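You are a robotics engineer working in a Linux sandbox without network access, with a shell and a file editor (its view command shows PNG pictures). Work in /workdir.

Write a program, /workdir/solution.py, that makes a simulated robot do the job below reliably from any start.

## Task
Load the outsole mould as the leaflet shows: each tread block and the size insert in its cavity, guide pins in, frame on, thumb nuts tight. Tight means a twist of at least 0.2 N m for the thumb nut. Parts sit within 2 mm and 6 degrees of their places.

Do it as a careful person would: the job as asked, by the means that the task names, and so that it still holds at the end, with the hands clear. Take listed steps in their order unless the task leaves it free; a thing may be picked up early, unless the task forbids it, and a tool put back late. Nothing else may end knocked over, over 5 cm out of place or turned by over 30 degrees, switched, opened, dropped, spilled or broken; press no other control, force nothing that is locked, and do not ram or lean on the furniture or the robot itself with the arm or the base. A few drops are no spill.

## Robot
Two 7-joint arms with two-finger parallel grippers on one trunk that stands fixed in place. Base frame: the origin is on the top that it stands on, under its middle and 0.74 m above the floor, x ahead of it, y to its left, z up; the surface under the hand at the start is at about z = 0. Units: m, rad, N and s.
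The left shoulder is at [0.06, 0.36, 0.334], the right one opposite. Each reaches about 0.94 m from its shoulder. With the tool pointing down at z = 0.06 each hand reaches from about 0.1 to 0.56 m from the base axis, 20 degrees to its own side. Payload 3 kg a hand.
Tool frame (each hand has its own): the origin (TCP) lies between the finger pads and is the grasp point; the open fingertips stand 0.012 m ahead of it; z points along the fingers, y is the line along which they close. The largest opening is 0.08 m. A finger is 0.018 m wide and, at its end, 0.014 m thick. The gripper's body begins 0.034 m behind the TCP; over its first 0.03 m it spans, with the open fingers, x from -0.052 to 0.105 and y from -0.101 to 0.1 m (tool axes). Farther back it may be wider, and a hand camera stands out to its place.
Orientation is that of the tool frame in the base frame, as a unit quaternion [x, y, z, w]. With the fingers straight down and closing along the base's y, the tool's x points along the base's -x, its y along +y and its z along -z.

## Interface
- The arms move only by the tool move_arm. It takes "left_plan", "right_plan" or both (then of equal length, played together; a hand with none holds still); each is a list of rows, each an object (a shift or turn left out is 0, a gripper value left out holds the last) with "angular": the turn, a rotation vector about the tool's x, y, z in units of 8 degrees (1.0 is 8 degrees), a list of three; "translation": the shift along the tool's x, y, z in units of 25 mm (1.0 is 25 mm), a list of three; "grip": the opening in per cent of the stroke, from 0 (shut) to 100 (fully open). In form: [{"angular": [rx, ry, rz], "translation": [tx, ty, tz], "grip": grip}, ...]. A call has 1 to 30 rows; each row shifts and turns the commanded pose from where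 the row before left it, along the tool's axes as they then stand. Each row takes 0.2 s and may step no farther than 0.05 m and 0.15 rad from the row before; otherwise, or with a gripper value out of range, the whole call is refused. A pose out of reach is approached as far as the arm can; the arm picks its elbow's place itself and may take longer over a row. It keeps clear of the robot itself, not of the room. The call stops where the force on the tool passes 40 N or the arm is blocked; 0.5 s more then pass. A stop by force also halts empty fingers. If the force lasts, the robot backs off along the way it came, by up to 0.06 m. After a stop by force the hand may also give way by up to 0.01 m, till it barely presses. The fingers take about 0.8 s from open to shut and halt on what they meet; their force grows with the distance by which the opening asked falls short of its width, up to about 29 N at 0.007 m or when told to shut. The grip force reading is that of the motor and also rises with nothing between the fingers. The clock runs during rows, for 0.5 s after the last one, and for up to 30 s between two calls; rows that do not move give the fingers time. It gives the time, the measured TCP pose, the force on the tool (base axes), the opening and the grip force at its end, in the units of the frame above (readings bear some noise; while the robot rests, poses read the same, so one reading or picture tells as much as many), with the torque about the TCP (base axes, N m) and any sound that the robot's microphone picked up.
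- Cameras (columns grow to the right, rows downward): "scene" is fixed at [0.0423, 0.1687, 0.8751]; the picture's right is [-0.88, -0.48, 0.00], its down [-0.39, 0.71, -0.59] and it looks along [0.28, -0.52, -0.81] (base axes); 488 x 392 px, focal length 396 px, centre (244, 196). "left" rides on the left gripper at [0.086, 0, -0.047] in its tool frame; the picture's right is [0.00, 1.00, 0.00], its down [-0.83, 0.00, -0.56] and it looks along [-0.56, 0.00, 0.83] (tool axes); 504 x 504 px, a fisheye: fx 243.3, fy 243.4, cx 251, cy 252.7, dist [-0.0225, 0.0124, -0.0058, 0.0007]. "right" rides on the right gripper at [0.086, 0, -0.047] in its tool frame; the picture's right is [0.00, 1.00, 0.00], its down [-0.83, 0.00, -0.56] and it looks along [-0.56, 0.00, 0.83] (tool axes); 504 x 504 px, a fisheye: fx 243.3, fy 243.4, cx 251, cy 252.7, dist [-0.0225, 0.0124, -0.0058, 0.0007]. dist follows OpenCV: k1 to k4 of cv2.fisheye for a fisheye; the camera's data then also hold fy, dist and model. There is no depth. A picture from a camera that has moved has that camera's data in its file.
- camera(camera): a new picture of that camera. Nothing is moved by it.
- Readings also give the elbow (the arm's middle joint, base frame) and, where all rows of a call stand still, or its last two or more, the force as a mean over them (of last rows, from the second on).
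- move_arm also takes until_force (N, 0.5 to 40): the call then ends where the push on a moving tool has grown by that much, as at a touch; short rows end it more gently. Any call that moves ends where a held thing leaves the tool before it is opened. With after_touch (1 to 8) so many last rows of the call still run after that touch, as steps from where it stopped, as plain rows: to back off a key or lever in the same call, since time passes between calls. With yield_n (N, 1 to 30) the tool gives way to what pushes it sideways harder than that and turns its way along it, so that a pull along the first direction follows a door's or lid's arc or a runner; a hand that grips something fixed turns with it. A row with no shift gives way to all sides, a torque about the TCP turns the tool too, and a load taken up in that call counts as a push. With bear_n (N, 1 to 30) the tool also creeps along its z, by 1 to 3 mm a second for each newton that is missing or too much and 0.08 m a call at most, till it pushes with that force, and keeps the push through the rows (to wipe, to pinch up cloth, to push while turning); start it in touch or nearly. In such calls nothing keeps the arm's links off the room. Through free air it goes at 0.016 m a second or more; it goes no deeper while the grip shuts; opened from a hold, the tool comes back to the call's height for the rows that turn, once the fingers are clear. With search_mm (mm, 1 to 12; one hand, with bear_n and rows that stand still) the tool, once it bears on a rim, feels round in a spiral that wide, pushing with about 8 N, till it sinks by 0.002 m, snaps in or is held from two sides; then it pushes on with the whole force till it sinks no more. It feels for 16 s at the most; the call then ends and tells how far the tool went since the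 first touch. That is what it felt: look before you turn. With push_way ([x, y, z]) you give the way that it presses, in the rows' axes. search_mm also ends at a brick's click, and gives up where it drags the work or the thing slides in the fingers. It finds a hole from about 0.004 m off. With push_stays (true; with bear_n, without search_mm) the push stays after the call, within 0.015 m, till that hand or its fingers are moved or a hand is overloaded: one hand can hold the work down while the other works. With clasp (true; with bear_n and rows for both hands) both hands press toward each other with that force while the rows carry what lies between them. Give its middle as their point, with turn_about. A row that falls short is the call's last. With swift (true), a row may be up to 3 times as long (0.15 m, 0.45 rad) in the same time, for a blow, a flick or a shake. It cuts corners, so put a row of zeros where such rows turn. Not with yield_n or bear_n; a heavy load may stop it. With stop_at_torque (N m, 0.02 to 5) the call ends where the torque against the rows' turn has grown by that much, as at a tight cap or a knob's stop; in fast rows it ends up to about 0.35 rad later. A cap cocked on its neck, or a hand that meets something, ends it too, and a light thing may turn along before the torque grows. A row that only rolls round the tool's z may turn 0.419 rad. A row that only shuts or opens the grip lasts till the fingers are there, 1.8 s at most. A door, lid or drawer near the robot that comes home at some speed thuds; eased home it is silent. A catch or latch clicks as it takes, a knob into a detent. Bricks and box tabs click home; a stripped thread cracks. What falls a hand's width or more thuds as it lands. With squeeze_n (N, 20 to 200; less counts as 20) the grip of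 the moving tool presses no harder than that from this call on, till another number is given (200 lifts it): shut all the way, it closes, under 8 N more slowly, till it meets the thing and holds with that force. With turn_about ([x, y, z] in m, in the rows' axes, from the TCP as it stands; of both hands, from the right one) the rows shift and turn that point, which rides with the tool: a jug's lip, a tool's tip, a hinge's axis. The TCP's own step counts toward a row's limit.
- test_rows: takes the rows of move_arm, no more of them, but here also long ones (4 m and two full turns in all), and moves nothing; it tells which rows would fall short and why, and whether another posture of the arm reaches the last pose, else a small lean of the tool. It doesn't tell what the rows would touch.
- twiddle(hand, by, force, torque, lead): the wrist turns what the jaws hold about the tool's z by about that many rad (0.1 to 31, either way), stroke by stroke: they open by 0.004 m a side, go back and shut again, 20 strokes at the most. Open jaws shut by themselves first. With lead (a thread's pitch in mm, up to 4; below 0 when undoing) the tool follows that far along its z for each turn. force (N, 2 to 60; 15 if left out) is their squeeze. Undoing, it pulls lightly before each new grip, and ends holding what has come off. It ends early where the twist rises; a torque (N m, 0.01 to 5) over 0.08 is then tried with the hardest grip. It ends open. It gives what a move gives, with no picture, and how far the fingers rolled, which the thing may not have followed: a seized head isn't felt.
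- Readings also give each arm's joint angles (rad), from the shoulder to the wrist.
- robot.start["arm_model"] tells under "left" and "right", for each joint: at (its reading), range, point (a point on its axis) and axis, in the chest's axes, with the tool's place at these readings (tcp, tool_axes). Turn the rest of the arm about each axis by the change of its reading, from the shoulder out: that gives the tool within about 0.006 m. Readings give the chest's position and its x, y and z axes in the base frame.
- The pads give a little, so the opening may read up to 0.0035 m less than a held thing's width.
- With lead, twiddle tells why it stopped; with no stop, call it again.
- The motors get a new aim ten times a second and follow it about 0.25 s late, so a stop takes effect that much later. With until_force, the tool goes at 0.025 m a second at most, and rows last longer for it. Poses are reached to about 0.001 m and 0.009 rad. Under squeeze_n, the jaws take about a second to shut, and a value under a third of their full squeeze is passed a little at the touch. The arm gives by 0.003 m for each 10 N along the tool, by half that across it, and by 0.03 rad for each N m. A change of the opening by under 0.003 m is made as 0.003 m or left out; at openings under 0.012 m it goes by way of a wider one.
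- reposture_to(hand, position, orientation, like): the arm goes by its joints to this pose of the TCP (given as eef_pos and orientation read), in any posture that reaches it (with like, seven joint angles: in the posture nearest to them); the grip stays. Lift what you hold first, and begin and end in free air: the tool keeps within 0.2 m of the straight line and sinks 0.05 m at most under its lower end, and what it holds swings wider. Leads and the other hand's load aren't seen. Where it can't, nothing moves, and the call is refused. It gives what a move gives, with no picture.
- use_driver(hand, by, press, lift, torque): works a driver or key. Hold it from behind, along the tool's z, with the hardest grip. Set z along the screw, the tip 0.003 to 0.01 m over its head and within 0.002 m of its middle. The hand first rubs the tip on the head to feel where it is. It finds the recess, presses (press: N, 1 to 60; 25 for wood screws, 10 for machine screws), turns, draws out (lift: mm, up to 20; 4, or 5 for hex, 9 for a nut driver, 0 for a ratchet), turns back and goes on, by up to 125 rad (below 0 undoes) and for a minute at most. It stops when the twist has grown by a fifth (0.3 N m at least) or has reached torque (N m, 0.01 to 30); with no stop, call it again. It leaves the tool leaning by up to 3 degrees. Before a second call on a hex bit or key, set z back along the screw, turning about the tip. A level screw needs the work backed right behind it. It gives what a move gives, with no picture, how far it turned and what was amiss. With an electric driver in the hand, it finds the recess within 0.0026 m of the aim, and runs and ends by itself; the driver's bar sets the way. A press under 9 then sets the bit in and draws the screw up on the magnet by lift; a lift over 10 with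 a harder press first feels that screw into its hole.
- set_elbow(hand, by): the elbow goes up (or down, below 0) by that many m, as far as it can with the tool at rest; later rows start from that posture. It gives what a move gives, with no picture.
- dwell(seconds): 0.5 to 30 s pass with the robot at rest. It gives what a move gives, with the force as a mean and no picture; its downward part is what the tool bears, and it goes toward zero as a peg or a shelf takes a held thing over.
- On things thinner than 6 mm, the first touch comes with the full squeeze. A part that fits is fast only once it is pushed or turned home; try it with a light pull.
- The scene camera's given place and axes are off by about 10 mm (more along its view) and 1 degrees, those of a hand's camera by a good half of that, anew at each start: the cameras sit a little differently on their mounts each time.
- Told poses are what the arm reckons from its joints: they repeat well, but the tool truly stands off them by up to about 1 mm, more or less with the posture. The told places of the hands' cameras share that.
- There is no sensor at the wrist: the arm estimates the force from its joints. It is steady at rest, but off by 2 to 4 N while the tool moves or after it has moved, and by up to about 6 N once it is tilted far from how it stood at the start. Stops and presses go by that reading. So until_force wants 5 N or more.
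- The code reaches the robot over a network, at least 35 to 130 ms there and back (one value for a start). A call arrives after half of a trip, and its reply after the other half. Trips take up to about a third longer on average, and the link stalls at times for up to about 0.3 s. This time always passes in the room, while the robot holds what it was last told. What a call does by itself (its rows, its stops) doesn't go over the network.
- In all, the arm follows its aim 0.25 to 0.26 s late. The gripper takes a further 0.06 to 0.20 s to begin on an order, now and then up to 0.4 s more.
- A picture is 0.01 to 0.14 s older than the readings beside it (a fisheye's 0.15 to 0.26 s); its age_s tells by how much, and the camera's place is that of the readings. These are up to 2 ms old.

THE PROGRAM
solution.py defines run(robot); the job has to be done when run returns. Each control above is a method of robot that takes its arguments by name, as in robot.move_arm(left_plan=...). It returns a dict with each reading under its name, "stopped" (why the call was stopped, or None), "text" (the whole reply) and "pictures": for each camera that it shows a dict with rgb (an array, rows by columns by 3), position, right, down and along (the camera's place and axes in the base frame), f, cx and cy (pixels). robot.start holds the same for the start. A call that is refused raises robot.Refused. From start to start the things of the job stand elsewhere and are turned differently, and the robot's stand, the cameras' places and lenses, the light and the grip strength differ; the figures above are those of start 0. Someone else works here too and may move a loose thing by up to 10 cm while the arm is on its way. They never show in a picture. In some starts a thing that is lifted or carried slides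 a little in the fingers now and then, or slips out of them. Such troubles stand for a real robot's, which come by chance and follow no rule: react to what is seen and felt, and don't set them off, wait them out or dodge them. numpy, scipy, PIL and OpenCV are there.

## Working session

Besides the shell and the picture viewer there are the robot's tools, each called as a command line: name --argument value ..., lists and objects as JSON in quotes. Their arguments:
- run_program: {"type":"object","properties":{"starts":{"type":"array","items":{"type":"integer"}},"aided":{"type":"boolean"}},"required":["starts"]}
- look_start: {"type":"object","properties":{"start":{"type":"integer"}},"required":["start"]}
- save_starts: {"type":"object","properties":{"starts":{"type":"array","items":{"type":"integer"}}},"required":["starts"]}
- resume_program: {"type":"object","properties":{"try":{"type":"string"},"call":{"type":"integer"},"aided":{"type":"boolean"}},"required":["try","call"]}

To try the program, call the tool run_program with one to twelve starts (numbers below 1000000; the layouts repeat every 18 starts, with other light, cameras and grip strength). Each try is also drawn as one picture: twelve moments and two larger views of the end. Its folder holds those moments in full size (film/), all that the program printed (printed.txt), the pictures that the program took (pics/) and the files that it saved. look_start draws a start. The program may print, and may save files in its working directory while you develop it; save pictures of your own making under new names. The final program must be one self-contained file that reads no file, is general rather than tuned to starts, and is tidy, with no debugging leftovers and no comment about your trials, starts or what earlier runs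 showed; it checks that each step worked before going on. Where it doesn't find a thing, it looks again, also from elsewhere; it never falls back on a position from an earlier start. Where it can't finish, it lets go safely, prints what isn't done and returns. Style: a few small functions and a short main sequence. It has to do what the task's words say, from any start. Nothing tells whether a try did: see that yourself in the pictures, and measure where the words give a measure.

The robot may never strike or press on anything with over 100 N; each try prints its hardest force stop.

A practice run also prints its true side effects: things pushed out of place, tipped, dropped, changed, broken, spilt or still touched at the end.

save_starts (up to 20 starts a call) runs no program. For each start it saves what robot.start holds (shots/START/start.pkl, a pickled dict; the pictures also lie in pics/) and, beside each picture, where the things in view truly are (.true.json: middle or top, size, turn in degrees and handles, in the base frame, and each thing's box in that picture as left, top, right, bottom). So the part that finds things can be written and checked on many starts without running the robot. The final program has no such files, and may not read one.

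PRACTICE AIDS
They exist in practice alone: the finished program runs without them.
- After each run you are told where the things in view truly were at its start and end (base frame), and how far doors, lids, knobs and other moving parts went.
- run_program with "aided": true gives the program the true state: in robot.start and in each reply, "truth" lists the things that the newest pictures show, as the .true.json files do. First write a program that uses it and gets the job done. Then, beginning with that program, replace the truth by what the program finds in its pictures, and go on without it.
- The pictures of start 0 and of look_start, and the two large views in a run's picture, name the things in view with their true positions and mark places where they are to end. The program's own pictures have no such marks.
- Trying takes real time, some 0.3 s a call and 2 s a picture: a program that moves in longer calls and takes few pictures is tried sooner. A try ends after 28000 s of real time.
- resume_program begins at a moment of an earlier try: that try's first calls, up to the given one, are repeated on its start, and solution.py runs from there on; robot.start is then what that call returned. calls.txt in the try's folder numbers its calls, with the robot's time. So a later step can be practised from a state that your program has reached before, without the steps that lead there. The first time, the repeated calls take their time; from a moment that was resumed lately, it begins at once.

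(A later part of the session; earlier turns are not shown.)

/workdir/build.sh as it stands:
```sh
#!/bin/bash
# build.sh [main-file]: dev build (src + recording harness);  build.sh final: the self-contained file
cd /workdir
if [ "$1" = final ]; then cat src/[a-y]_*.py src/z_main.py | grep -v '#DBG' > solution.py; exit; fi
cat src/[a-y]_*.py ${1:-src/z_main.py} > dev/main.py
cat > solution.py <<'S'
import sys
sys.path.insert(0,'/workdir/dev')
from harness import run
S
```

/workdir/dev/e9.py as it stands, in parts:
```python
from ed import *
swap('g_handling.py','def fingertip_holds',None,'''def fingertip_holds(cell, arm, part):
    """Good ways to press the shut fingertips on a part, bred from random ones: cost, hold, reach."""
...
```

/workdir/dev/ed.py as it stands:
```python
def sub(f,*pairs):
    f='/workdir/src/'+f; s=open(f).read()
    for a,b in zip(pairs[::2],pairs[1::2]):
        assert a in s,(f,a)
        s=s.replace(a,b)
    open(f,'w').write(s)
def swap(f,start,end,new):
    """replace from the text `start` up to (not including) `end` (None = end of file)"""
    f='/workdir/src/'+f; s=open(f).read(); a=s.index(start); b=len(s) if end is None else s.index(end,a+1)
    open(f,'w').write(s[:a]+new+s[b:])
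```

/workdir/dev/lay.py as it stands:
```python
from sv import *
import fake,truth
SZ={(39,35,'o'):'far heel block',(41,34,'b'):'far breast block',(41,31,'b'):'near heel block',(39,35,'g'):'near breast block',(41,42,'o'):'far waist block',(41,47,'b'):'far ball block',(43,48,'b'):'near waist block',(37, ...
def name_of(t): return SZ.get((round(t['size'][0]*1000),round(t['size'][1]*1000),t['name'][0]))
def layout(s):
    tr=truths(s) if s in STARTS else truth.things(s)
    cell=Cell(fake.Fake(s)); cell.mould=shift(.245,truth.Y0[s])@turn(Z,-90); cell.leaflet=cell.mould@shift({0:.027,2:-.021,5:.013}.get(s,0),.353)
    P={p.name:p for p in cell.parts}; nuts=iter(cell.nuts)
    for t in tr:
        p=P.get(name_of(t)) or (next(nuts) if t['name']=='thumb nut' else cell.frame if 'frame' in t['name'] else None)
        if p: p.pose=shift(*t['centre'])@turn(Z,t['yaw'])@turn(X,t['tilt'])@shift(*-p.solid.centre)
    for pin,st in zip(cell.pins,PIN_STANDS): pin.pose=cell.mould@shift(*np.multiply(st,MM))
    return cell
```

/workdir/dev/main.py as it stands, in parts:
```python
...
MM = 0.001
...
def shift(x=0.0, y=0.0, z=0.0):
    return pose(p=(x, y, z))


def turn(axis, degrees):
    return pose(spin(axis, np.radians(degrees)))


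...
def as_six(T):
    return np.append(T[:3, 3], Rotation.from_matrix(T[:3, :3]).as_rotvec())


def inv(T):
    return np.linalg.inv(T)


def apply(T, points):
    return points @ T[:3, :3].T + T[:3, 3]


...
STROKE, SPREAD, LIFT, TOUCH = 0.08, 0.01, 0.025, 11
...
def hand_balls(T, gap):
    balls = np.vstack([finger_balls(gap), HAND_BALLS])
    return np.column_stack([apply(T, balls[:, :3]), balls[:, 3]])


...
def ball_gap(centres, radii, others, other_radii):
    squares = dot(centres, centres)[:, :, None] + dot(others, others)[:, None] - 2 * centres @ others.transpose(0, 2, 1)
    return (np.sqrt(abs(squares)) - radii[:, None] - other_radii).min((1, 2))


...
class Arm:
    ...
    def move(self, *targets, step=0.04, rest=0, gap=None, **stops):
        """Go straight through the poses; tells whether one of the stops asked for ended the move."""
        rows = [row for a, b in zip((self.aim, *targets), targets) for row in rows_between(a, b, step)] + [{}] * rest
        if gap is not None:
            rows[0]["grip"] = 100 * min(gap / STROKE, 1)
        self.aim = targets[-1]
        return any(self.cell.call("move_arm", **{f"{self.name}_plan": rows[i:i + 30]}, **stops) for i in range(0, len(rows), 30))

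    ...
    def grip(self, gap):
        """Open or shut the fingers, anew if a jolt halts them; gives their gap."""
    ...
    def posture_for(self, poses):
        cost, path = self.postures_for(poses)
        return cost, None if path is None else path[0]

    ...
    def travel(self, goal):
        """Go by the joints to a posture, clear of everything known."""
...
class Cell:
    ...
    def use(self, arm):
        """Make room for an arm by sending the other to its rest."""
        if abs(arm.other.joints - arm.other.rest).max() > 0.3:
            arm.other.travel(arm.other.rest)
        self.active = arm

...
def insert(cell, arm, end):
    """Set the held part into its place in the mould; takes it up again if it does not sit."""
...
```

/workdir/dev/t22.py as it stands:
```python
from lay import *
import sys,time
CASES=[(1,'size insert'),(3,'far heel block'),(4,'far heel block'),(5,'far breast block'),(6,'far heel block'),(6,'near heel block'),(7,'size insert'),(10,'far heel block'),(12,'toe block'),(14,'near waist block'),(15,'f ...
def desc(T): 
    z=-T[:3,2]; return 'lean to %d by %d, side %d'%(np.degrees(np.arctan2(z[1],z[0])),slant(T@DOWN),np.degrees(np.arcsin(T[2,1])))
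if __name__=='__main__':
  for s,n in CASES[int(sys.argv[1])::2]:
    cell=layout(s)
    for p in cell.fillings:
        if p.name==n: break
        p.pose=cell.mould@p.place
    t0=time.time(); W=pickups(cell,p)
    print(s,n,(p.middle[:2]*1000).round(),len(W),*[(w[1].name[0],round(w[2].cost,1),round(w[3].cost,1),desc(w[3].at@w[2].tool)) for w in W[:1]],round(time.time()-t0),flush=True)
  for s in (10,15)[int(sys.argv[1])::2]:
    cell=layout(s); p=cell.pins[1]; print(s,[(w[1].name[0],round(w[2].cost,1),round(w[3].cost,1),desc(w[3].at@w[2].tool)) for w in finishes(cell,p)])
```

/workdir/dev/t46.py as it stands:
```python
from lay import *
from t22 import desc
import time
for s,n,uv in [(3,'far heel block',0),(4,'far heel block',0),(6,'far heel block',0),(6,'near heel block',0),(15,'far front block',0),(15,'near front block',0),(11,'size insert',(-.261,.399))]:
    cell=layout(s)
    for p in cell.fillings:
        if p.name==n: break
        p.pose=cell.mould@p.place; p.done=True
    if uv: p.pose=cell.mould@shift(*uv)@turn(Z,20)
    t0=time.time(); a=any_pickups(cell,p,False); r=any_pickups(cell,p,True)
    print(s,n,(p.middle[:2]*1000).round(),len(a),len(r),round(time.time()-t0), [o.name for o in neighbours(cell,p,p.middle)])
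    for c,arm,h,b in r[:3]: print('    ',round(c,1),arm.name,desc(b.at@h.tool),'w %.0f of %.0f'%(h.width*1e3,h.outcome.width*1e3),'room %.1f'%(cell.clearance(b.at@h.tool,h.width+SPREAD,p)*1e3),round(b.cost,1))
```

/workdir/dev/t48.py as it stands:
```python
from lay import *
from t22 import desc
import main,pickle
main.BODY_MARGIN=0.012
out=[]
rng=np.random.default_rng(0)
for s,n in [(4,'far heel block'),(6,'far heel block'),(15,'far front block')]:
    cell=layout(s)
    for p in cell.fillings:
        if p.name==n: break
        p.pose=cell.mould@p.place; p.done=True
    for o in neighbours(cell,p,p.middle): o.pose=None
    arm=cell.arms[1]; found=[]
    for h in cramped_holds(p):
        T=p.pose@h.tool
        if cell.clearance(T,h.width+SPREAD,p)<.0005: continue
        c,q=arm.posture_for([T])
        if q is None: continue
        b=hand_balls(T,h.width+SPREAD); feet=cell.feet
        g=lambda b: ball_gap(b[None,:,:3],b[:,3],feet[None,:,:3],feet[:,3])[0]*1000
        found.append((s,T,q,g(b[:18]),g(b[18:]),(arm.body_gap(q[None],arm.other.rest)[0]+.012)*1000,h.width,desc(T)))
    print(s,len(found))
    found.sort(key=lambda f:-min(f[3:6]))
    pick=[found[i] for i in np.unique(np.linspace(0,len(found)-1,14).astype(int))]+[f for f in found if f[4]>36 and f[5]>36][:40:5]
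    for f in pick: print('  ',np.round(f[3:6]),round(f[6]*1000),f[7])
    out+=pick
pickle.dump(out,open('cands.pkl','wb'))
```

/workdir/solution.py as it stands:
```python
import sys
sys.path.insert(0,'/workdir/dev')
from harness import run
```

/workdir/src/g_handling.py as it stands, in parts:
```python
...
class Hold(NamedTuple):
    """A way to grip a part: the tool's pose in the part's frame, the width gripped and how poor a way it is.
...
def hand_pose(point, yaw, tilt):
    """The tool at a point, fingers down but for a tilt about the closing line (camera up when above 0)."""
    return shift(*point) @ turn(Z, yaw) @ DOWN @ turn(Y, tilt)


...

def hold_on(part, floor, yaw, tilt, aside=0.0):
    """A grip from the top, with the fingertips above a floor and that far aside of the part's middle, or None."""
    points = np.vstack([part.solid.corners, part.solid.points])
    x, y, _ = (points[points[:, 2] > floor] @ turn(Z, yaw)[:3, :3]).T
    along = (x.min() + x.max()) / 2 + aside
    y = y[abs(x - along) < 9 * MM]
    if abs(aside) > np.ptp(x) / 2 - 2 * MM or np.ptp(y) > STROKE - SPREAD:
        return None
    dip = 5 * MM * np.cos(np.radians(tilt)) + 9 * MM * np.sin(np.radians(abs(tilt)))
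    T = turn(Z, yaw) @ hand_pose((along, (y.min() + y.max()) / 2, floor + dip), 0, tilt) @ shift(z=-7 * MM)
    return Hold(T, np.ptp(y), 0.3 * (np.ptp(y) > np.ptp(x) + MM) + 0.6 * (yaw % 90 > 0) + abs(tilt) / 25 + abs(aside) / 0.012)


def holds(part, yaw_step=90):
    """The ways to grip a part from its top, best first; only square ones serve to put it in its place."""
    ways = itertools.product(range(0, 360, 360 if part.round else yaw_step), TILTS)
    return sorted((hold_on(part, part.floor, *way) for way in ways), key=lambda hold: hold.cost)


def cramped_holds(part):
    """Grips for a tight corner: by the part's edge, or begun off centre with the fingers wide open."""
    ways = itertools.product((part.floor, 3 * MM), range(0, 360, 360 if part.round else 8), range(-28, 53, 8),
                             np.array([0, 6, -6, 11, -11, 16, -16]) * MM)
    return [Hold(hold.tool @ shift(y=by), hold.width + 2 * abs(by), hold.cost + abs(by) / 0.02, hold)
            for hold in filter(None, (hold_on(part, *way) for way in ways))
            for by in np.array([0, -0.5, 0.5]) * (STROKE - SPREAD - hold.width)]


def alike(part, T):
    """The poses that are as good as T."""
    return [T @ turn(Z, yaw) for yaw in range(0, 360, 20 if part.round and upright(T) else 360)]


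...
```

```bash
cd /workdir && python - <<'E'
import sys; sys.path.insert(0,'dev')
from ed import *
swap('g_handling.py','def hold_on','def holds','''def hold_on(part, floor, yaw, tilt, aside=0.0):
    """A grip from the top, with the fingertips above a floor and aside by a share of the way to the part's end."""
    points = np.vstack([part.solid.corners, part.solid.points])
    x, y, _ = (points[points[:, 2] > floor] @ turn(Z, yaw)[:3, :3]).T
    along = (x.min() + x.max()) / 2 + aside * (np.ptp(x) / 2 - 2 * MM)
    taper = 1 - np.ptp(y[abs(x - along) < 4 * MM]) / np.ptp(y := y[abs(x - along) < 9 * MM])
    dip = 5 * MM * np.cos(np.radians(tilt)) + 9 * MM * np.sin(np.radians(abs(tilt)))
    T = turn(Z, yaw) @ hand_pose((along, (y.min() + y.max()) / 2, floor + dip), 0, tilt) @ shift(z=-7 * MM)
    cost = 0.3 * (np.ptp(y) > np.ptp(x) + MM) + 0.6 * (yaw % 90 > 0) + abs(tilt) / 25 + abs(aside) * (1 + 8 * taper)
    return Hold(T, np.ptp(y), cost)


''')
sub('g_handling.py','''    taper = 1 - np.ptp(y[abs(x - along) < 4 * MM]) / np.ptp(y := y[abs(x - along) < 9 * MM])
''','''    waist, y = np.ptp(y[abs(x - along) < 4 * MM]), y[abs(x - along) < 9 * MM]
''','''    cost = 0.3 * (np.ptp(y) > np.ptp(x) + MM) + 0.6 * (yaw % 90 > 0) + abs(tilt) / 25 + abs(aside) * (1 + 8 * taper)
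    return Hold(T, np.ptp(y), cost)
''','''    cost = 0.3 * (np.ptp(y) > np.ptp(x) + MM) + 0.6 * (yaw % 90 > 0) + abs(tilt) / 25
    return Hold(T, np.ptp(y), cost + abs(aside) * (9 - 8 * waist / np.ptp(y)))
''')
swap('g_handling.py','def cramped_holds','def alike','''def cramped_holds(part):
    """Grips for a tight corner: near the part's end, or begun off centre with the fingers wide open."""
    ways = itertools.product((part.floor, 3 * MM), range(0, 360, 360 if part.round else 8), range(-28, 53, 8),
                             (0, 0.5, -0.5, 0.8, -0.8, 1, -1))
    return [Hold(hold.tool @ shift(y=by), hold.width + 2 * abs(by), hold.cost + abs(by) / 0.02, hold)
            for hold in (hold_on(part, *way) for way in ways) if hold.width < STROKE - SPREAD
            for by in np.array([0, -0.5, 0.5]) * (STROKE - SPREAD - hold.width)]


''')
E
./build.sh; cd dev; OMP_NUM_THREADS=1 python t46.py
```

```text
3 far heel block [ 622. -305.] 0 28 9 ['near ball block']
     4.4 right lean to -100 by 19, side 0 w 70 of 17 room 2.9 1.4
     4.7 right lean to -116 by 19, side 0 w 70 of 28 room 2.1 1.1
     4.8 right lean to -100 by 19, side 0 w 70 of 17 room 3.3 1.3
4 far heel block [ 147. -493.] 0 0 11 ['near front block']
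6 far heel block [  31. -240.] 0 1 14 []
     6.0 left lean to 75 by 19, side 0 w 70 of 42 room 2.1 1.2
6 near heel block [620. 214.] 0 73 8 []
     3.8 left lean to 70 by 4, side 0 w 70 of 14 room 2.8 1.6
     4.0 left lean to 109 by 19, side 0 w 70 of 17 room 5.7 0.9
     4.0 left lean to 101 by 19, side 0 w 70 of 17 room 5.6 0.9
15 far front block [ 129. -460.] 0 5 10 ['near front block']
     5.1 right lean to -78 by 43, side 0 w 33 of 33 room 1.4 1.9
     6.1 right lean to -94 by 35, side 0 w 70 of 34 room 1.2 2.2
     7.1 right lean to -22 by 43, side 0 w 33 of 33 room 2.7 1.7
15 near front block [ 133. -533.] 0 45 12 []
     4.3 right lean to -78 by 19, side 0 w 70 of 34 room 2.1 2.0
     4.5 right lean to -78 by 19, side 0 w 70 of 17 room 10.6 1.5
     4.7 right lean to -70 by 19, side 0 w 70 of 17 room 6.6 1.7
11 size insert [642. -89.] 0 14 10 []
     5.0 right lean to 130 by 51, side 0 w 38 of 38 room 2.4 1.4
     5.0 right lean to 130 by 51, side 0 w 38 of 38 room 2.4 1.4
     5.5 right lean to 138 by 51, side 0 w 70 of 40 room 1.6 1.8
```

```bash
cd /workdir/dev && python - <<'E'
s=open('t48.py').read()
s=s.replace("[(4,'far heel block'),(6","[(6").replace("    for h in cramped_holds(p):\n","    for h in cramped_holds(p)[::2]:\n")
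s=s.replace("for i in np.unique(np.linspace(0,len(found)-1,14).astype(int))]+[f for f in found if f[4]>36 and f[5]>36][:40:5]","for i in np.unique(np.linspace(0,len(found)-1,8).astype(int))]; ok=[f for f in found if f[4]>37 and f[5]>37]; print(len(ok)); pick+=[ok[i] for i in np.unique(np.linspace(0,len(ok)-1,14).astype(int))]")
open('t48.py','w').write(s)
E
OMP_NUM_THREADS=1 python t48.py
```

```text
6 207
1
   [32. 30. 30.] 17 lean to 71 by 43, side 0
   [24. 32. 32.] 70 lean to 71 by 51, side 0
   [22. 26. 26.] 17 lean to 63 by 43, side 0
   [20. 20. 20.] 70 lean to 46 by 43, side 0
   [17. 23. 23.] 70 lean to 63 by 35, side 0
   [24. 15. 15.] 12 lean to 127 by 51, side 0
   [24. 14. 13.] 70 lean to 135 by 51, side 0
   [11. 14. 14.] 70 lean to 63 by 43, side 0
   [27. 39. 38.] 70 lean to 63 by 43, side 0
15 352
60
   [48. 53. 53.] 24 lean to -26 by 28, side 0
   [42. 30. 30.] 70 lean to -30 by 43, side 0
   [26. 30. 30.] 70 lean to -5 by 35, side 0
   [24. 23. 23.] 13 lean to 2 by 51, side 0
   [20. 38. 25.] 70 lean to -22 by 43, side 0
   [32. 18. 17.] 70 lean to -78 by 43, side 0
   [15. 18. 18.] 70 lean to -30 by 51, side 0
   [11. 33. 33.] 70 lean to -5 by 51, side 0
   [48. 53. 53.] 24 lean to -26 by 28, side 0
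   [44. 50. 50.] 70 lean to -102 by 35, side 0
   [49. 41. 41.] 70 lean to -86 by 35, side 0
   [41. 40. 40.] 24 lean to -14 by 43, side 0
   [45. 37. 37.] 35 lean to -30 by 43, side 0
   [35. 39. 39.] 70 lean to -14 by 35, side 0
   [32. 38. 38.] 70 lean to -102 by 35, side 0
   [30. 44. 44.] 70 lean to -86 by 43, side 0
   [29. 55. 55.] 70 lean to -22 by 51, side 0
   [28. 42. 42.] 70 lean to -86 by 43, side 0
   [26. 38. 37.] 70 lean to -94 by 35, side 0
   [26. 42. 40.] 70 lean to -22 by 43, side 0
   [22. 42. 42.] 70 lean to -22 by 51, side 0
   [18. 38. 38.] 51 lean to -14 by 51, side 0
```

```bash
cd /workdir && cat > dev/m_oracle3.py <<'E'
def carry_on(cell):
    import re,main
    for a in cell.arms:
        if a.aim[2,3]<.08: a.move(shift(z=.06)@a.aim)
    foot=cell.arms[1].chain.foot
    for name,azs,leans in (('right',(104,-55),((-30,48),(0,48),(-30,-26),(25,48))),('left',(104,),((-30,-22),(0,-22),(-30,-28),(-30,45)))):
      arm=cell.arms[name=='right']; cell.use(arm)
      for gap in (0.03,0.08):
        arm.grip(gap)
        for az in azs:
          d=apply(turn(Z,az),X)
          for daz,tilt in leans:
            daz*=np.sign(az)
            at=lambda r,z: hand_pose(foot+r*d+z*Z,az+daz+180*(tilt<0),tilt)
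            for r in (.19,.17,.21):
                c,q=arm.posture_for([at(r,.085),at(.16,.03)])
                if q is not None: break
            if q is None: print(name,az,daz,tilt,'no posture'); continue
            try: arm.travel(q)
            except Trouble as t: print(az,name,t); continue
            rows=[]; a=arm.aim
            for b in (at(.16,.03),at(.14,.018),at(.08,.018)):
                six=as_six(inv(a)@b); rows.append({"angular":(six[3:]/np.radians(8)).tolist(),"translation":(six[:3]/0.025).tolist()}); a=b
            text=cell.robot.test_rows(**{name+'_plan':rows})['text']
            m=re.search(r'short by ([\d.]+) m',text); r=.08+float(m.group(1)) if m else 0
            b=hand_balls(at(r,.018),gap); feet=cell.feet
            g=lambda b: ball_gap(b[None,:,:3],b[:,3],feet[None,:,:3],feet[:,3])[0]*1000
            print(name,gap,az,daz,tilt,'r %.0f fingers %.0f hand %.0f'%(r*1000,g(b[:18]),g(b[18:])),text[28:110])
E
./build.sh dev/m_oracle3.py; echo "020_start6 66" > dev/resume.txt
```

```text
(no output)
```

resume_program --try "020_start6" --call 66

```text
start 6: the program ran to its end; ended at 156 s after 12 calls; force stops 0; side effects: none; picture: runs/024_start6/film.png
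truly, at the start (base frame, m): orange tread block middle [0.14, -0.155, 0.01], turned -48.0 degrees; black tread block middle [0.3, -0.269, 0.01], turned 18.0 degrees; grey tread block middle [0.384, -0.359, 0.01], turned -33.0 degrees; grey tread block middle [0.133, -0.252, 0.01], turned -176.0 degrees; black tread block middle [0.206, 0.199, 0.01], turned 140.0 degrees; black tread block middle [0.328, 0.194, 0.01], turned -94.0 degrees; orange tread block middle [0.086, -0.008, 0.01], turned -16.0 degrees; grey tread block middle [0.2, -0.272, 0.01], turned 46.0 degrees; black tread block middle [0.202, 0.279, 0.01], turned -76.0 degrees; black tread block middle [0.62, 0.214, 0.01], turned 42.0 degrees; orange tread block middle [0.031, -0.24, 0.01], turned -41.0 degrees; brass size insert middle [0.131, 0.056, 0.008], turned 114.0 degrees; blue mould frame middle [0.418, -0.05, 0.016], turned -90.0 degrees; guide pin middle [0.468, 0.242, 0.027], turned 90.0 degrees; guide pin middle [0.468, -0.342, 0.027], turned 90.0 degrees; thumb nut middle [0.238, 0.194, 0.009], turned 173.0 degrees
truly, at the end (base frame, m): orange tread block middle [0.14, -0.155, 0.01], turned -48.0 degrees; black tread block middle [0.3, -0.269, 0.01], turned 18.0 degrees; grey tread block middle [0.384, -0.359, 0.01], turned -33.0 degrees; grey tread block middle [0.133, -0.252, 0.01], turned -176.0 degrees; black tread block middle [0.206, 0.199, 0.01], turned 140.0 degrees; black tread block middle [0.328, 0.194, 0.01], turned -94.0 degrees; orange tread block middle [0.086, -0.008, 0.01], turned -16.0 degrees; grey tread block middle [0.2, -0.272, 0.01], turned 46.0 degrees; black tread block middle [0.202, 0.279, 0.01], turned -76.0 degrees; black tread block middle [0.62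, 0.214, 0.01], turned 42.0 degrees; orange tread block middle [0.031, -0.24, 0.01], turned -41.0 degrees; brass size insert middle [0.242, -0.02, 0.022], turned -89.0 degrees; blue mould frame middle [0.418, -0.05, 0.016], turned -90.0 degrees; guide pin middle [0.468, 0.242, 0.027], turned 90.0 degrees; guide pin middle [0.468, -0.342, 0.027], turned 90.0 degrees; thumb nut middle [0.238, 0.194, 0.009], turned 173.0 degrees
truly, parts that move: right upper tongue turns from 0 (shut) to 75 (open) degrees: -0 at the start, -0 to -0 on the way, -0 at the end
left 104 -30 -28 no posture
left 104 -30 45 no posture
 real 23 s, in calls 22 s
```

```bash
cd /workdir && cat runs/024_start6/log.txt | cut -c1-200
```

```text
right 0.03 104 -30 48 r 131 fingers 31 hand 32  row 3 (row 3: the arm would meet the robot's body; short by 0.051 m and 0.0 rad; 
right 104 0 48 no posture
right 104 -30 -26 no posture
right 104 25 48 no posture
right -55 30 48 no posture
right -55 0 48 no posture
right -55 30 -26 no posture
right -55 -25 48 no posture
right 0.08 104 -30 48 r 131 fingers 24 hand 32  row 3 (row 3: the arm would meet the robot's body; short by 0.051 m and 0.0 rad; 
right 104 0 48 no posture
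right 104 -30 -26 no posture
right 104 25 48 no posture
right -55 30 48 no posture
right -55 0 48 no posture
right -55 30 -26 no posture
right -55 -25 48 no posture
left 104 -30 -22 no posture
left 104 0 -22 no posture
left 104 -30 -28 no posture
left 104 -30 45 no posture
left 104 -30 -22 no posture
left 104 0 -22 no posture
left 104 -30 -28 no posture
left 104 -30 45 no posture
```

```bash
cd /workdir && python - <<'E'
s=open('dev/m_oracle3.py').read()
s=s.replace("(('right',(104,-55),((-30,48),(0,48),(-30,-26),(25,48))),('left',(104,),((-30,-22),(0,-22),(-30,-28),(-30,45))))","(('right',(10,-25,60),((0,52),(0,64),(0,-28))),('left',(60,100),((0,-24),(0,0),(-25,-24),(0,50))))")
s=s.replace("for gap in (0.03,0.08)","for gap in (0.05,)").replace("for r in (.19,.17,.21):","for r in (.19,.17,.21,.23,.25):").replace("[at(r,.085),at(.16,.03)]","[at(r,.085)]")
open('dev/m_oracle3.py','w').write(s)
E
./build.sh dev/m_oracle3.py
```

```text
(no output)
```

resume_program --try "020_start6" --call 66

```text
start 6: the program ran to its end; ended at 196 s after 36 calls; force stops 0; side effects: none; picture: runs/025_start6/film.png
truly, at the start (base frame, m): orange tread block middle [0.14, -0.155, 0.01], turned -48.0 degrees; black tread block middle [0.3, -0.269, 0.01], turned 18.0 degrees; grey tread block middle [0.384, -0.359, 0.01], turned -33.0 degrees; grey tread block middle [0.133, -0.252, 0.01], turned -176.0 degrees; black tread block middle [0.206, 0.199, 0.01], turned 140.0 degrees; black tread block middle [0.328, 0.194, 0.01], turned -94.0 degrees; orange tread block middle [0.086, -0.008, 0.01], turned -16.0 degrees; grey tread block middle [0.2, -0.272, 0.01], turned 46.0 degrees; black tread block middle [0.202, 0.279, 0.01], turned -76.0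 degrees; black tread block middle [0.62, 0.214, 0.01], turned 42.0 degrees; orange tread block middle [0.031, -0.24, 0.01], turned -41.0 degrees; brass size insert middle [0.131, 0.056, 0.008], turned 114.0 degrees; blue mould frame middle [0.418, -0.05, 0.016], turned -90.0 degrees; guide pin middle [0.468, 0.242, 0.027], turned 90.0 degrees; guide pin middle [0.468, -0.342, 0.027], turned 90.0 degrees; thumb nut middle [0.238, 0.194, 0.009], turned 173.0 degrees
truly, at the end (base frame, m): black tread block middle [0.3, -0.269, 0.01], turned 18.0 degrees; grey tread block middle [0.384, -0.359, 0.01], turned -33.0 degrees; grey tread block middle [0.133, -0.252, 0.01], turned -176.0 degrees; black tread block middle [0.206, 0.199, 0.01], turned 140.0 degrees; black tread block middle [0.328, 0.194, 0.01], turned -94.0 degrees; grey tread block middle [0.2, -0.272, 0.01], turned 46.0 degrees; black tread block middle [0.202, 0.279, 0.01], turned -76.0 degrees; black tread block middle [0.62, 0.214, 0.01], turned 42.0 degrees; orange tread block middle [0.031, -0.24, 0.01], turned -41.0 degrees; brass size insert middle [0.242, -0.02, 0.022], turned -89.0 degrees; blue mould frame middle [0.418, -0.05, 0.016], turned -90.0 degrees; guide pin middle [0.468, 0.242, 0.027], turned 90.0 degrees; guide pin middle [0.468, -0.342, 0.027], turned 90.0 degrees; thumb nut middle [0.238, 0.194, 0.009], turned 173.0 degrees; thumb nut middle [0.336, -0.148, 0.011], turned -27.0 degrees; card tube middle [0.335, -0.483, 0.08], turned 90.0 degrees
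truly, parts that move: right upper tongue turns from 0 (shut) to 75 (open) degrees: -0 at the start, -0 to -0 on the way, -0 at the end
left 0.05 100 -25 -24 r 135 fingers 36 hand 39 row 3 (row 3: the arm would meet the robot's body; short by 0.055 m and 0.0 rad; n
left 100 0 50 no posture
 real 63 s, in calls 62 s
```

```bash
cd /workdir && cat runs/025_start6/log.txt | cut -c1-200
```

```text
right 0.05 10 0 52 r 124 fingers 37 hand 31  row 3 (row 3: the arm would meet the robot's body; short by 0.044 m and 0.0 rad; 
right 0.05 10 0 64 r 101 fingers 15 hand 30  row 3 (row 3: the arm would meet the robot's body; short by 0.021 m and 0.0 rad; 
right 0.05 10 0 -28 r 105 fingers 20 hand 16  row 2, 3 (row 2: joint 4, 7 at its end (1 is at the shoulder); short by 0.025 m a
right -25 0 52 no posture
right -25 0 64 no posture
right -25 0 -28 no posture
right 0.05 60 0 52 r 125 fingers 38 hand 32  row 3 (row 3: the arm would meet the robot's body; short by 0.045 m and 0.0 rad; 
right 0.05 60 0 64 r 104 fingers 18 hand 33  row 3 (row 3: the arm would meet the robot's body; short by 0.024 m and 0.0 rad; 
right 0.05 60 0 -28 r 105 fingers 20 hand 16  row 2, 3 (row 2: joint 4, 7 at its end (1 is at the shoulder); short by 0.025 m a
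left 0.05 60 0 -24 r 134 fingers 49 hand 40 row 3 (row 3: the arm would meet the robot's body; short by 0.054 m and 0.0 rad; n
left 0.05 60 0 0 r 148 fingers 63 hand -33 row 1, 2, 3 (row 1: the arm would meet the robot's body; short by 0.068 m and 0.0 
left 0.05 60 -25 -24 r 139 fingers 40 hand 42 row 3 (row 3: the arm would meet the robot's body; short by 0.059 m and 0.0 rad; n
left 60 0 50 no posture
left 0.05 100 0 -24 r 131 fingers 30 hand 35 row 3 (row 3: the arm would meet the robot's body; short by 0.051 m and 0.0 rad; n
left 100 0 0 no posture
left 0.05 100 -25 -24 r 135 fingers 36 hand 39 row 3 (row 3: the arm would meet the robot's body; short by 0.055 m and 0.0 rad; n
left 100 0 50 no posture
```

```bash
cd /workdir && wc -l src/* && cat build.sh && cat src/e_cell*.py
```

```text
  178 src/a_geometry.py
  102 src/b_parts.py
  230 src/c_vision.py
  353 src/d_arms.py
  186 src/e_cell.py
  155 src/f_search.py
  204 src/g_handling.py
  183 src/h_moves.py
  112 src/i_frame.py
   14 src/y_debug.py
  105 src/z_main.py
 1822 total
#!/bin/bash
# build.sh [main-file]: dev build (src + recording harness);  build.sh final: the self-contained file
cd /workdir
if [ "$1" = final ]; then cat src/[a-y]_*.py src/z_main.py | grep -v '#DBG' > solution.py; exit; fi
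cat src/[a-y]_*.py ${1:-src/z_main.py} > dev/main.py
cat > solution.py <<'S'
import sys
sys.path.insert(0,'/workdir/dev')
from harness import run
S


# ---------------------------------------------------------------- the workplace as the robot knows it

class Cell:
    """The robot, its latest readings and where things were last seen."""

    def __init__(self, robot):
        self.robot, self.readings = robot, dict(robot.start)
        self.rng = np.random.default_rng(0)
        self.arms = [Arm(self, name) for name in ("left", "right")]
        self.active = self.arms[1]
        self.feet = np.vstack([arm.chain.balls[arm.chain.link == 0] for arm in self.arms])
        self.mould = self.leaflet = None
        self.fillings = [cavity_part(name, colour, outline) for name, (_, colour, outline) in CAVITIES.items()]
        self.pins = [guide_pin(f"{end} guide pin", hole) for end, hole in zip(("heel", "toe"), PIN_HOLES)]
        self.frame = Part("frame", "blue", FRAME, (0, 0, 20), 0, FRAME_BULK)
        self.nuts = [thumb_nut(f"{side} thumb nut", stud) for side, stud in zip(("far", "near"), STUDS)]
        self.parts = self.fillings + self.pins + [self.frame] + self.nuts

    def call(self, control, **arguments):
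        """Use a control; tells whether a stop that was asked for ended it. Any other stop is trouble."""
        reply = getattr(self.robot, control)(**arguments)
        self.readings.update(reply)
        stopped = reply["stopped"] or ""
        trouble = "" if "asked" in stopped or "until_force" in arguments and "force" in stopped else stopped
        for arm in self.arms:
            arm.known.clear()
            if f"{arm.name} hand out of reach" in reply["text"]:
                arm.shunned.append(arm.aim)
                arm.aim, trouble = arm.tool, f"the {arm.name} arm falls short"
            if stopped and (f"{arm.name}_plan" in arguments or arguments.get("hand") == arm.name):
                arm.aim = arm.tool
            if arm.load and (arm.gap < 3 * MM or f"({arm.name} hand): the held thing left" in stopped):
                arm.load.part.lose(arm.tool[:3, 3])
                arm.load, trouble = None, f"it slipped out of the {arm.name} hand"
                print('   SLIP at', (apply(inv(self.mould), arm.tool[:3, 3]) * 1000).round(), 'call', REC.n)  #DBG
        if trouble:
            raise Trouble(trouble)
        return bool(stopped)

    def boxes(self):
        """What the arms have to keep clear of."""
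        if self.mould is None:
            return [(shift(z=-0.3), (2, 2, 0.5)), (shift(1.0, 0, 0), (0.42, 2, 0.27))]
        leaflet, half = (self.mould @ shift(y=0.352), 0.27) if self.leaflet is None else (self.leaflet, 0.214)
        board = leaflet @ shift(y=-0.099) @ turn(X, -28) @ shift(0, 0.065, 0.15), (half, 0.065, 0.155)
        return [TABLE, board] + [(self.mould @ T, half) for T, half in NEIGHBOURS.boxes]

    def pieces(self, but=None):
        """The low things on the table as convex pieces, leaving out one part or solid."""
        things = [(MOULD, self.mould), (FITTINGS, self.mould)] + [(p.bulk, p.pose) for p in self.parts if p is not but]
        return [piece for solid, T in things if T is not None and solid is not but for piece in solid.placed(T)]

    def clearance(self, T, gap, part):
        """How far a hand at T with that gap between its fingers keeps from everything but the part."""
        balls = hand_balls(T, gap)
        centres, radii = balls[None, :, :3], balls[:, 3]
        room = min(box_gap(centres, radii, self.boxes() + MAST)[0] - 2 * MM,
                   ball_gap(centres, radii, self.feet[None, :, :3], self.feet[:, 3])[0] - BODY_MARGIN + 2 * MM)
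        return min(room, piece_gaps(self.pieces(part), balls).min()) if room > 0 else room

    def in_workplace(self, point):
        u, v, _ = apply(inv(self.mould), point)
        return (abs(u) < 0.5 and -0.28 < v and box_gap(point[None, None], np.zeros(1), self.boxes()[1:] + MAST)[0] > 0
                and (np.linalg.norm(self.feet[:, :3] - point, axis=1) > self.feet[:, 3] + 0.01).all())

    def on_mould(self, part):
        return part.middle is not None and bool((abs(apply(inv(self.mould), part.middle)[:2]) < (0.16, 0.075)).all())

    def kin(self, colour):
        return [part for part in self.parts if part.colour == colour and not part.done]

    def use(self, arm):
        """Make room for an arm by sending the other to its rest."""
        if abs(arm.other.joints - arm.other.rest).max() > 0.3:
            arm.other.travel(arm.other.rest)
        self.active = arm

    def peek(self, point, distance, arms=None, yaws=range(0, 360, 30), tilts=(19, 0, 35), aslants=(19,), unlike=()):
        """Take a picture of a point from the handiest pose at that distance, from another side than some views.

        The line of sight is aslant of the fingers; the first of the tilts and of the aslants is preferred."""
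        options = []
        for arm, yaw, tilt, aslant in itertools.product(arms or self.arms, yaws, tilts, aslants):
            T = turn(Z, yaw) @ turn(Y, tilt) @ DOWN
            sight = apply(T @ turn(Y, -aslant), Z)
            T[:3, 3] = point - apply(T, arm.lens[:3, 3]) - distance * sight
            likeness = max([sight @ unit(point - view.eye) for view in unlike] + [0.6])
            cost, q = arm.posture_for([T]) if likeness < 0.9 else (np.inf, None)
            if np.isfinite(cost) and arm.leeway(q, self.boxes())[0, 2] > 0.02:
                cost += 0.1 * abs(q - arm.joints).sum() + (arm is not self.active) + 8 * likeness
                options.append((cost + 0.01 * abs(tilt - tilts[0]) + 0.02 * abs(aslant - aslants[0]), arm, q))
        for _, arm, q in sorted(options, key=lambda option: option[0])[:3]:
            with contextlib.suppress(Trouble):
                self.use(arm)
                arm.travel(q)
                return arm.look()
        return None


def spot_pattern(view, feature, drawing, yaws):
    """The pose on the mould's top level at which a drawing (outlines and their values) best fits a picture's feature."""
    size = 3 * MM
    flat, seen, grid = rectify(view, view.rgb, np.append(view.eye[:2], PLATE_TOP), 0.5, size)
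    tone = np.log(flat.clip(0) + 12) @ np.float32(feature)
    tone = cv2.GaussianBlur(np.where(seen, tone - np.median(tone[seen]), 0), (0, 0), 1)
    places = []
    for yaw in yaws:
        pattern = np.zeros((121, 121), np.float32)
        for outline, value in drawing:
            corners = outline @ turn(Z, yaw)[:2, :2].T * MM / size + 60
            cv2.fillPoly(pattern, [np.round(corners * 16).astype(np.int32)], value, shift=4)
        plate = abs(pattern)
        match, mean, square = (cv2.matchTemplate(t, k / plate.sum(), cv2.TM_CCORR) for t, k in (
            (tone, pattern - plate * pattern.sum() / plate.sum()), (tone, plate), (tone ** 2, plate)))
        match /= np.sqrt((square - mean ** 2).clip(0) + 0.02)
        row, column = np.unravel_index(match.argmax(), match.shape)
        places.append((match.max(), shift(*grid[row + 60, column + 60, :2]) @ turn(Z, yaw)))
    return max(places, key=lambda place: place[0])[1]


def spot_mould(view, yaws):
    """The mould's pose in one picture, by the pattern of its dark cavities, and how well it fits."""
    T = spot_pattern(view, (1 / 3,) * 3, [(PLATE, 1)] + [(c[2], -1) for c in CAVITIES.values()], yaws)
    sight = (view.eye - T[:3, 3]) / view.eye[2]
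    fits = [fit(MOULD, shift(*sight * rise) @ T, [view], (8, 8, 8, 1, 1, 2), (5, 4, 3, 2, 1.5))
            for rise in np.array([0, -5, 5, -10, 10, -15, 15]) * MM]
    return max(fits, key=lambda f: f[1])


def spot_frame(views):
    """The frame's pose, by its blue rails in the first of the views, and how well it fits them all."""
    T = spot_pattern(views[0], (-1, 0, 1), [(oblong(330, 160), -1), (PLATE, 1), (OPENING, -1)], range(0, 360, 3))
    sight = (views[0].eye - T[:3, 3]) / views[0].eye[2]
    for slack, leans in (((5, 5, 2, 1, 0.5, 2), [(0, 0)]), ((5, 5, 5, 4, 2, 2), itertools.product((0, 8, -8, 16, -16), (0, 6, -6)))):
        fits = [fit(FRAME, shift(*sight * (z - 12) * MM + 12 * MM * Z) @ T @ turn(X, roll) @ turn(Y, pitch), views, slack, (6, 4, 3, 2, 1.5))
                for roll, pitch in leans for z in (0, 12, 24, 36)]
        best = max(fits, key=lambda f: f[1])
        if best[1] > 0.7:
            break
    return best


def level(T, z=0.0):
    return shift(T[0, 3], T[1, 3], z) @ turn(Z, heading(T))


def find_mould(cell):
    for arm in cell.arms:
        arm.move(shift(-0.06, 0, max(0.36 - arm.aim[2, 3], 0)) @ arm.aim)
    for y in (-0.2, 0.2, -0.45, 0.0, 0.45):
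        view = cell.peek(np.array([0.28, y, 0]), 0.4)
        T, share = spot_mould(view, range(0, 360, 4)) if view else (None, 0)
        if share > 0.5:
            cell.mould = level(T)
            return
    raise Trouble("the mould is not to be seen")


def calibrate(cell, arm):
    """Work out how the arm's camera truly sits, from pictures of the mould taken from several sides."""
    corners = raised(oblong(0.2, 0.1), PLATE_TOP)
    seen, x = [], np.zeros(9)

    def mould(x):
        return cell.mould @ nudge([x[6], x[7], 0, 0, 0, x[8]])

    def misses(x):
        return np.concatenate([(apply(told @ nudge(x[:6]), local) - apply(mould(x), corners)).ravel()
                               for told, local in seen] + [0.03 * x])

    for yaw, distance, along in ((0, 0.24, -0.08), (90, 0.19, 0.12), (180, 0.19, -0.08), (-90, 0.19, 0.12)):
        points = (apply(cell.mould, np.array([-u * arm.chain.side, 0, PLATE_TOP])) for u in (along, 0.0, 0.1))
        view = next(filter(None, (cell.peek(p, distance, [arm], (yaw, yaw - 30, yaw + 30)) for p in points)), None)
        T, share = spot_mould(view, heading(cell.mould) + np.array([-2, 0, 2])) if view else (None, 0)
        print('   view', yaw, round(share, 2))  #DBG
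        if share > 0.5:
            seen.append((view.told, apply(inv(view.pose) @ T, corners)))
            x = least_squares(misses, x, x_scale=0.01).x
            arm.mount = nudge(x[:6])
    if len(seen) < 2:
        raise Trouble(f"the {arm.name} camera does not see the mould")
    print(arm.name, len(seen), 'mount', (x * 1000).round(1), 'rms', (misses(x).std() * 1000).round(2))  #DBG
    cell.mould = mould(x)
    print('mould', cell.mould[:2, 3] * 1000, heading(cell.mould))  #DBG
```

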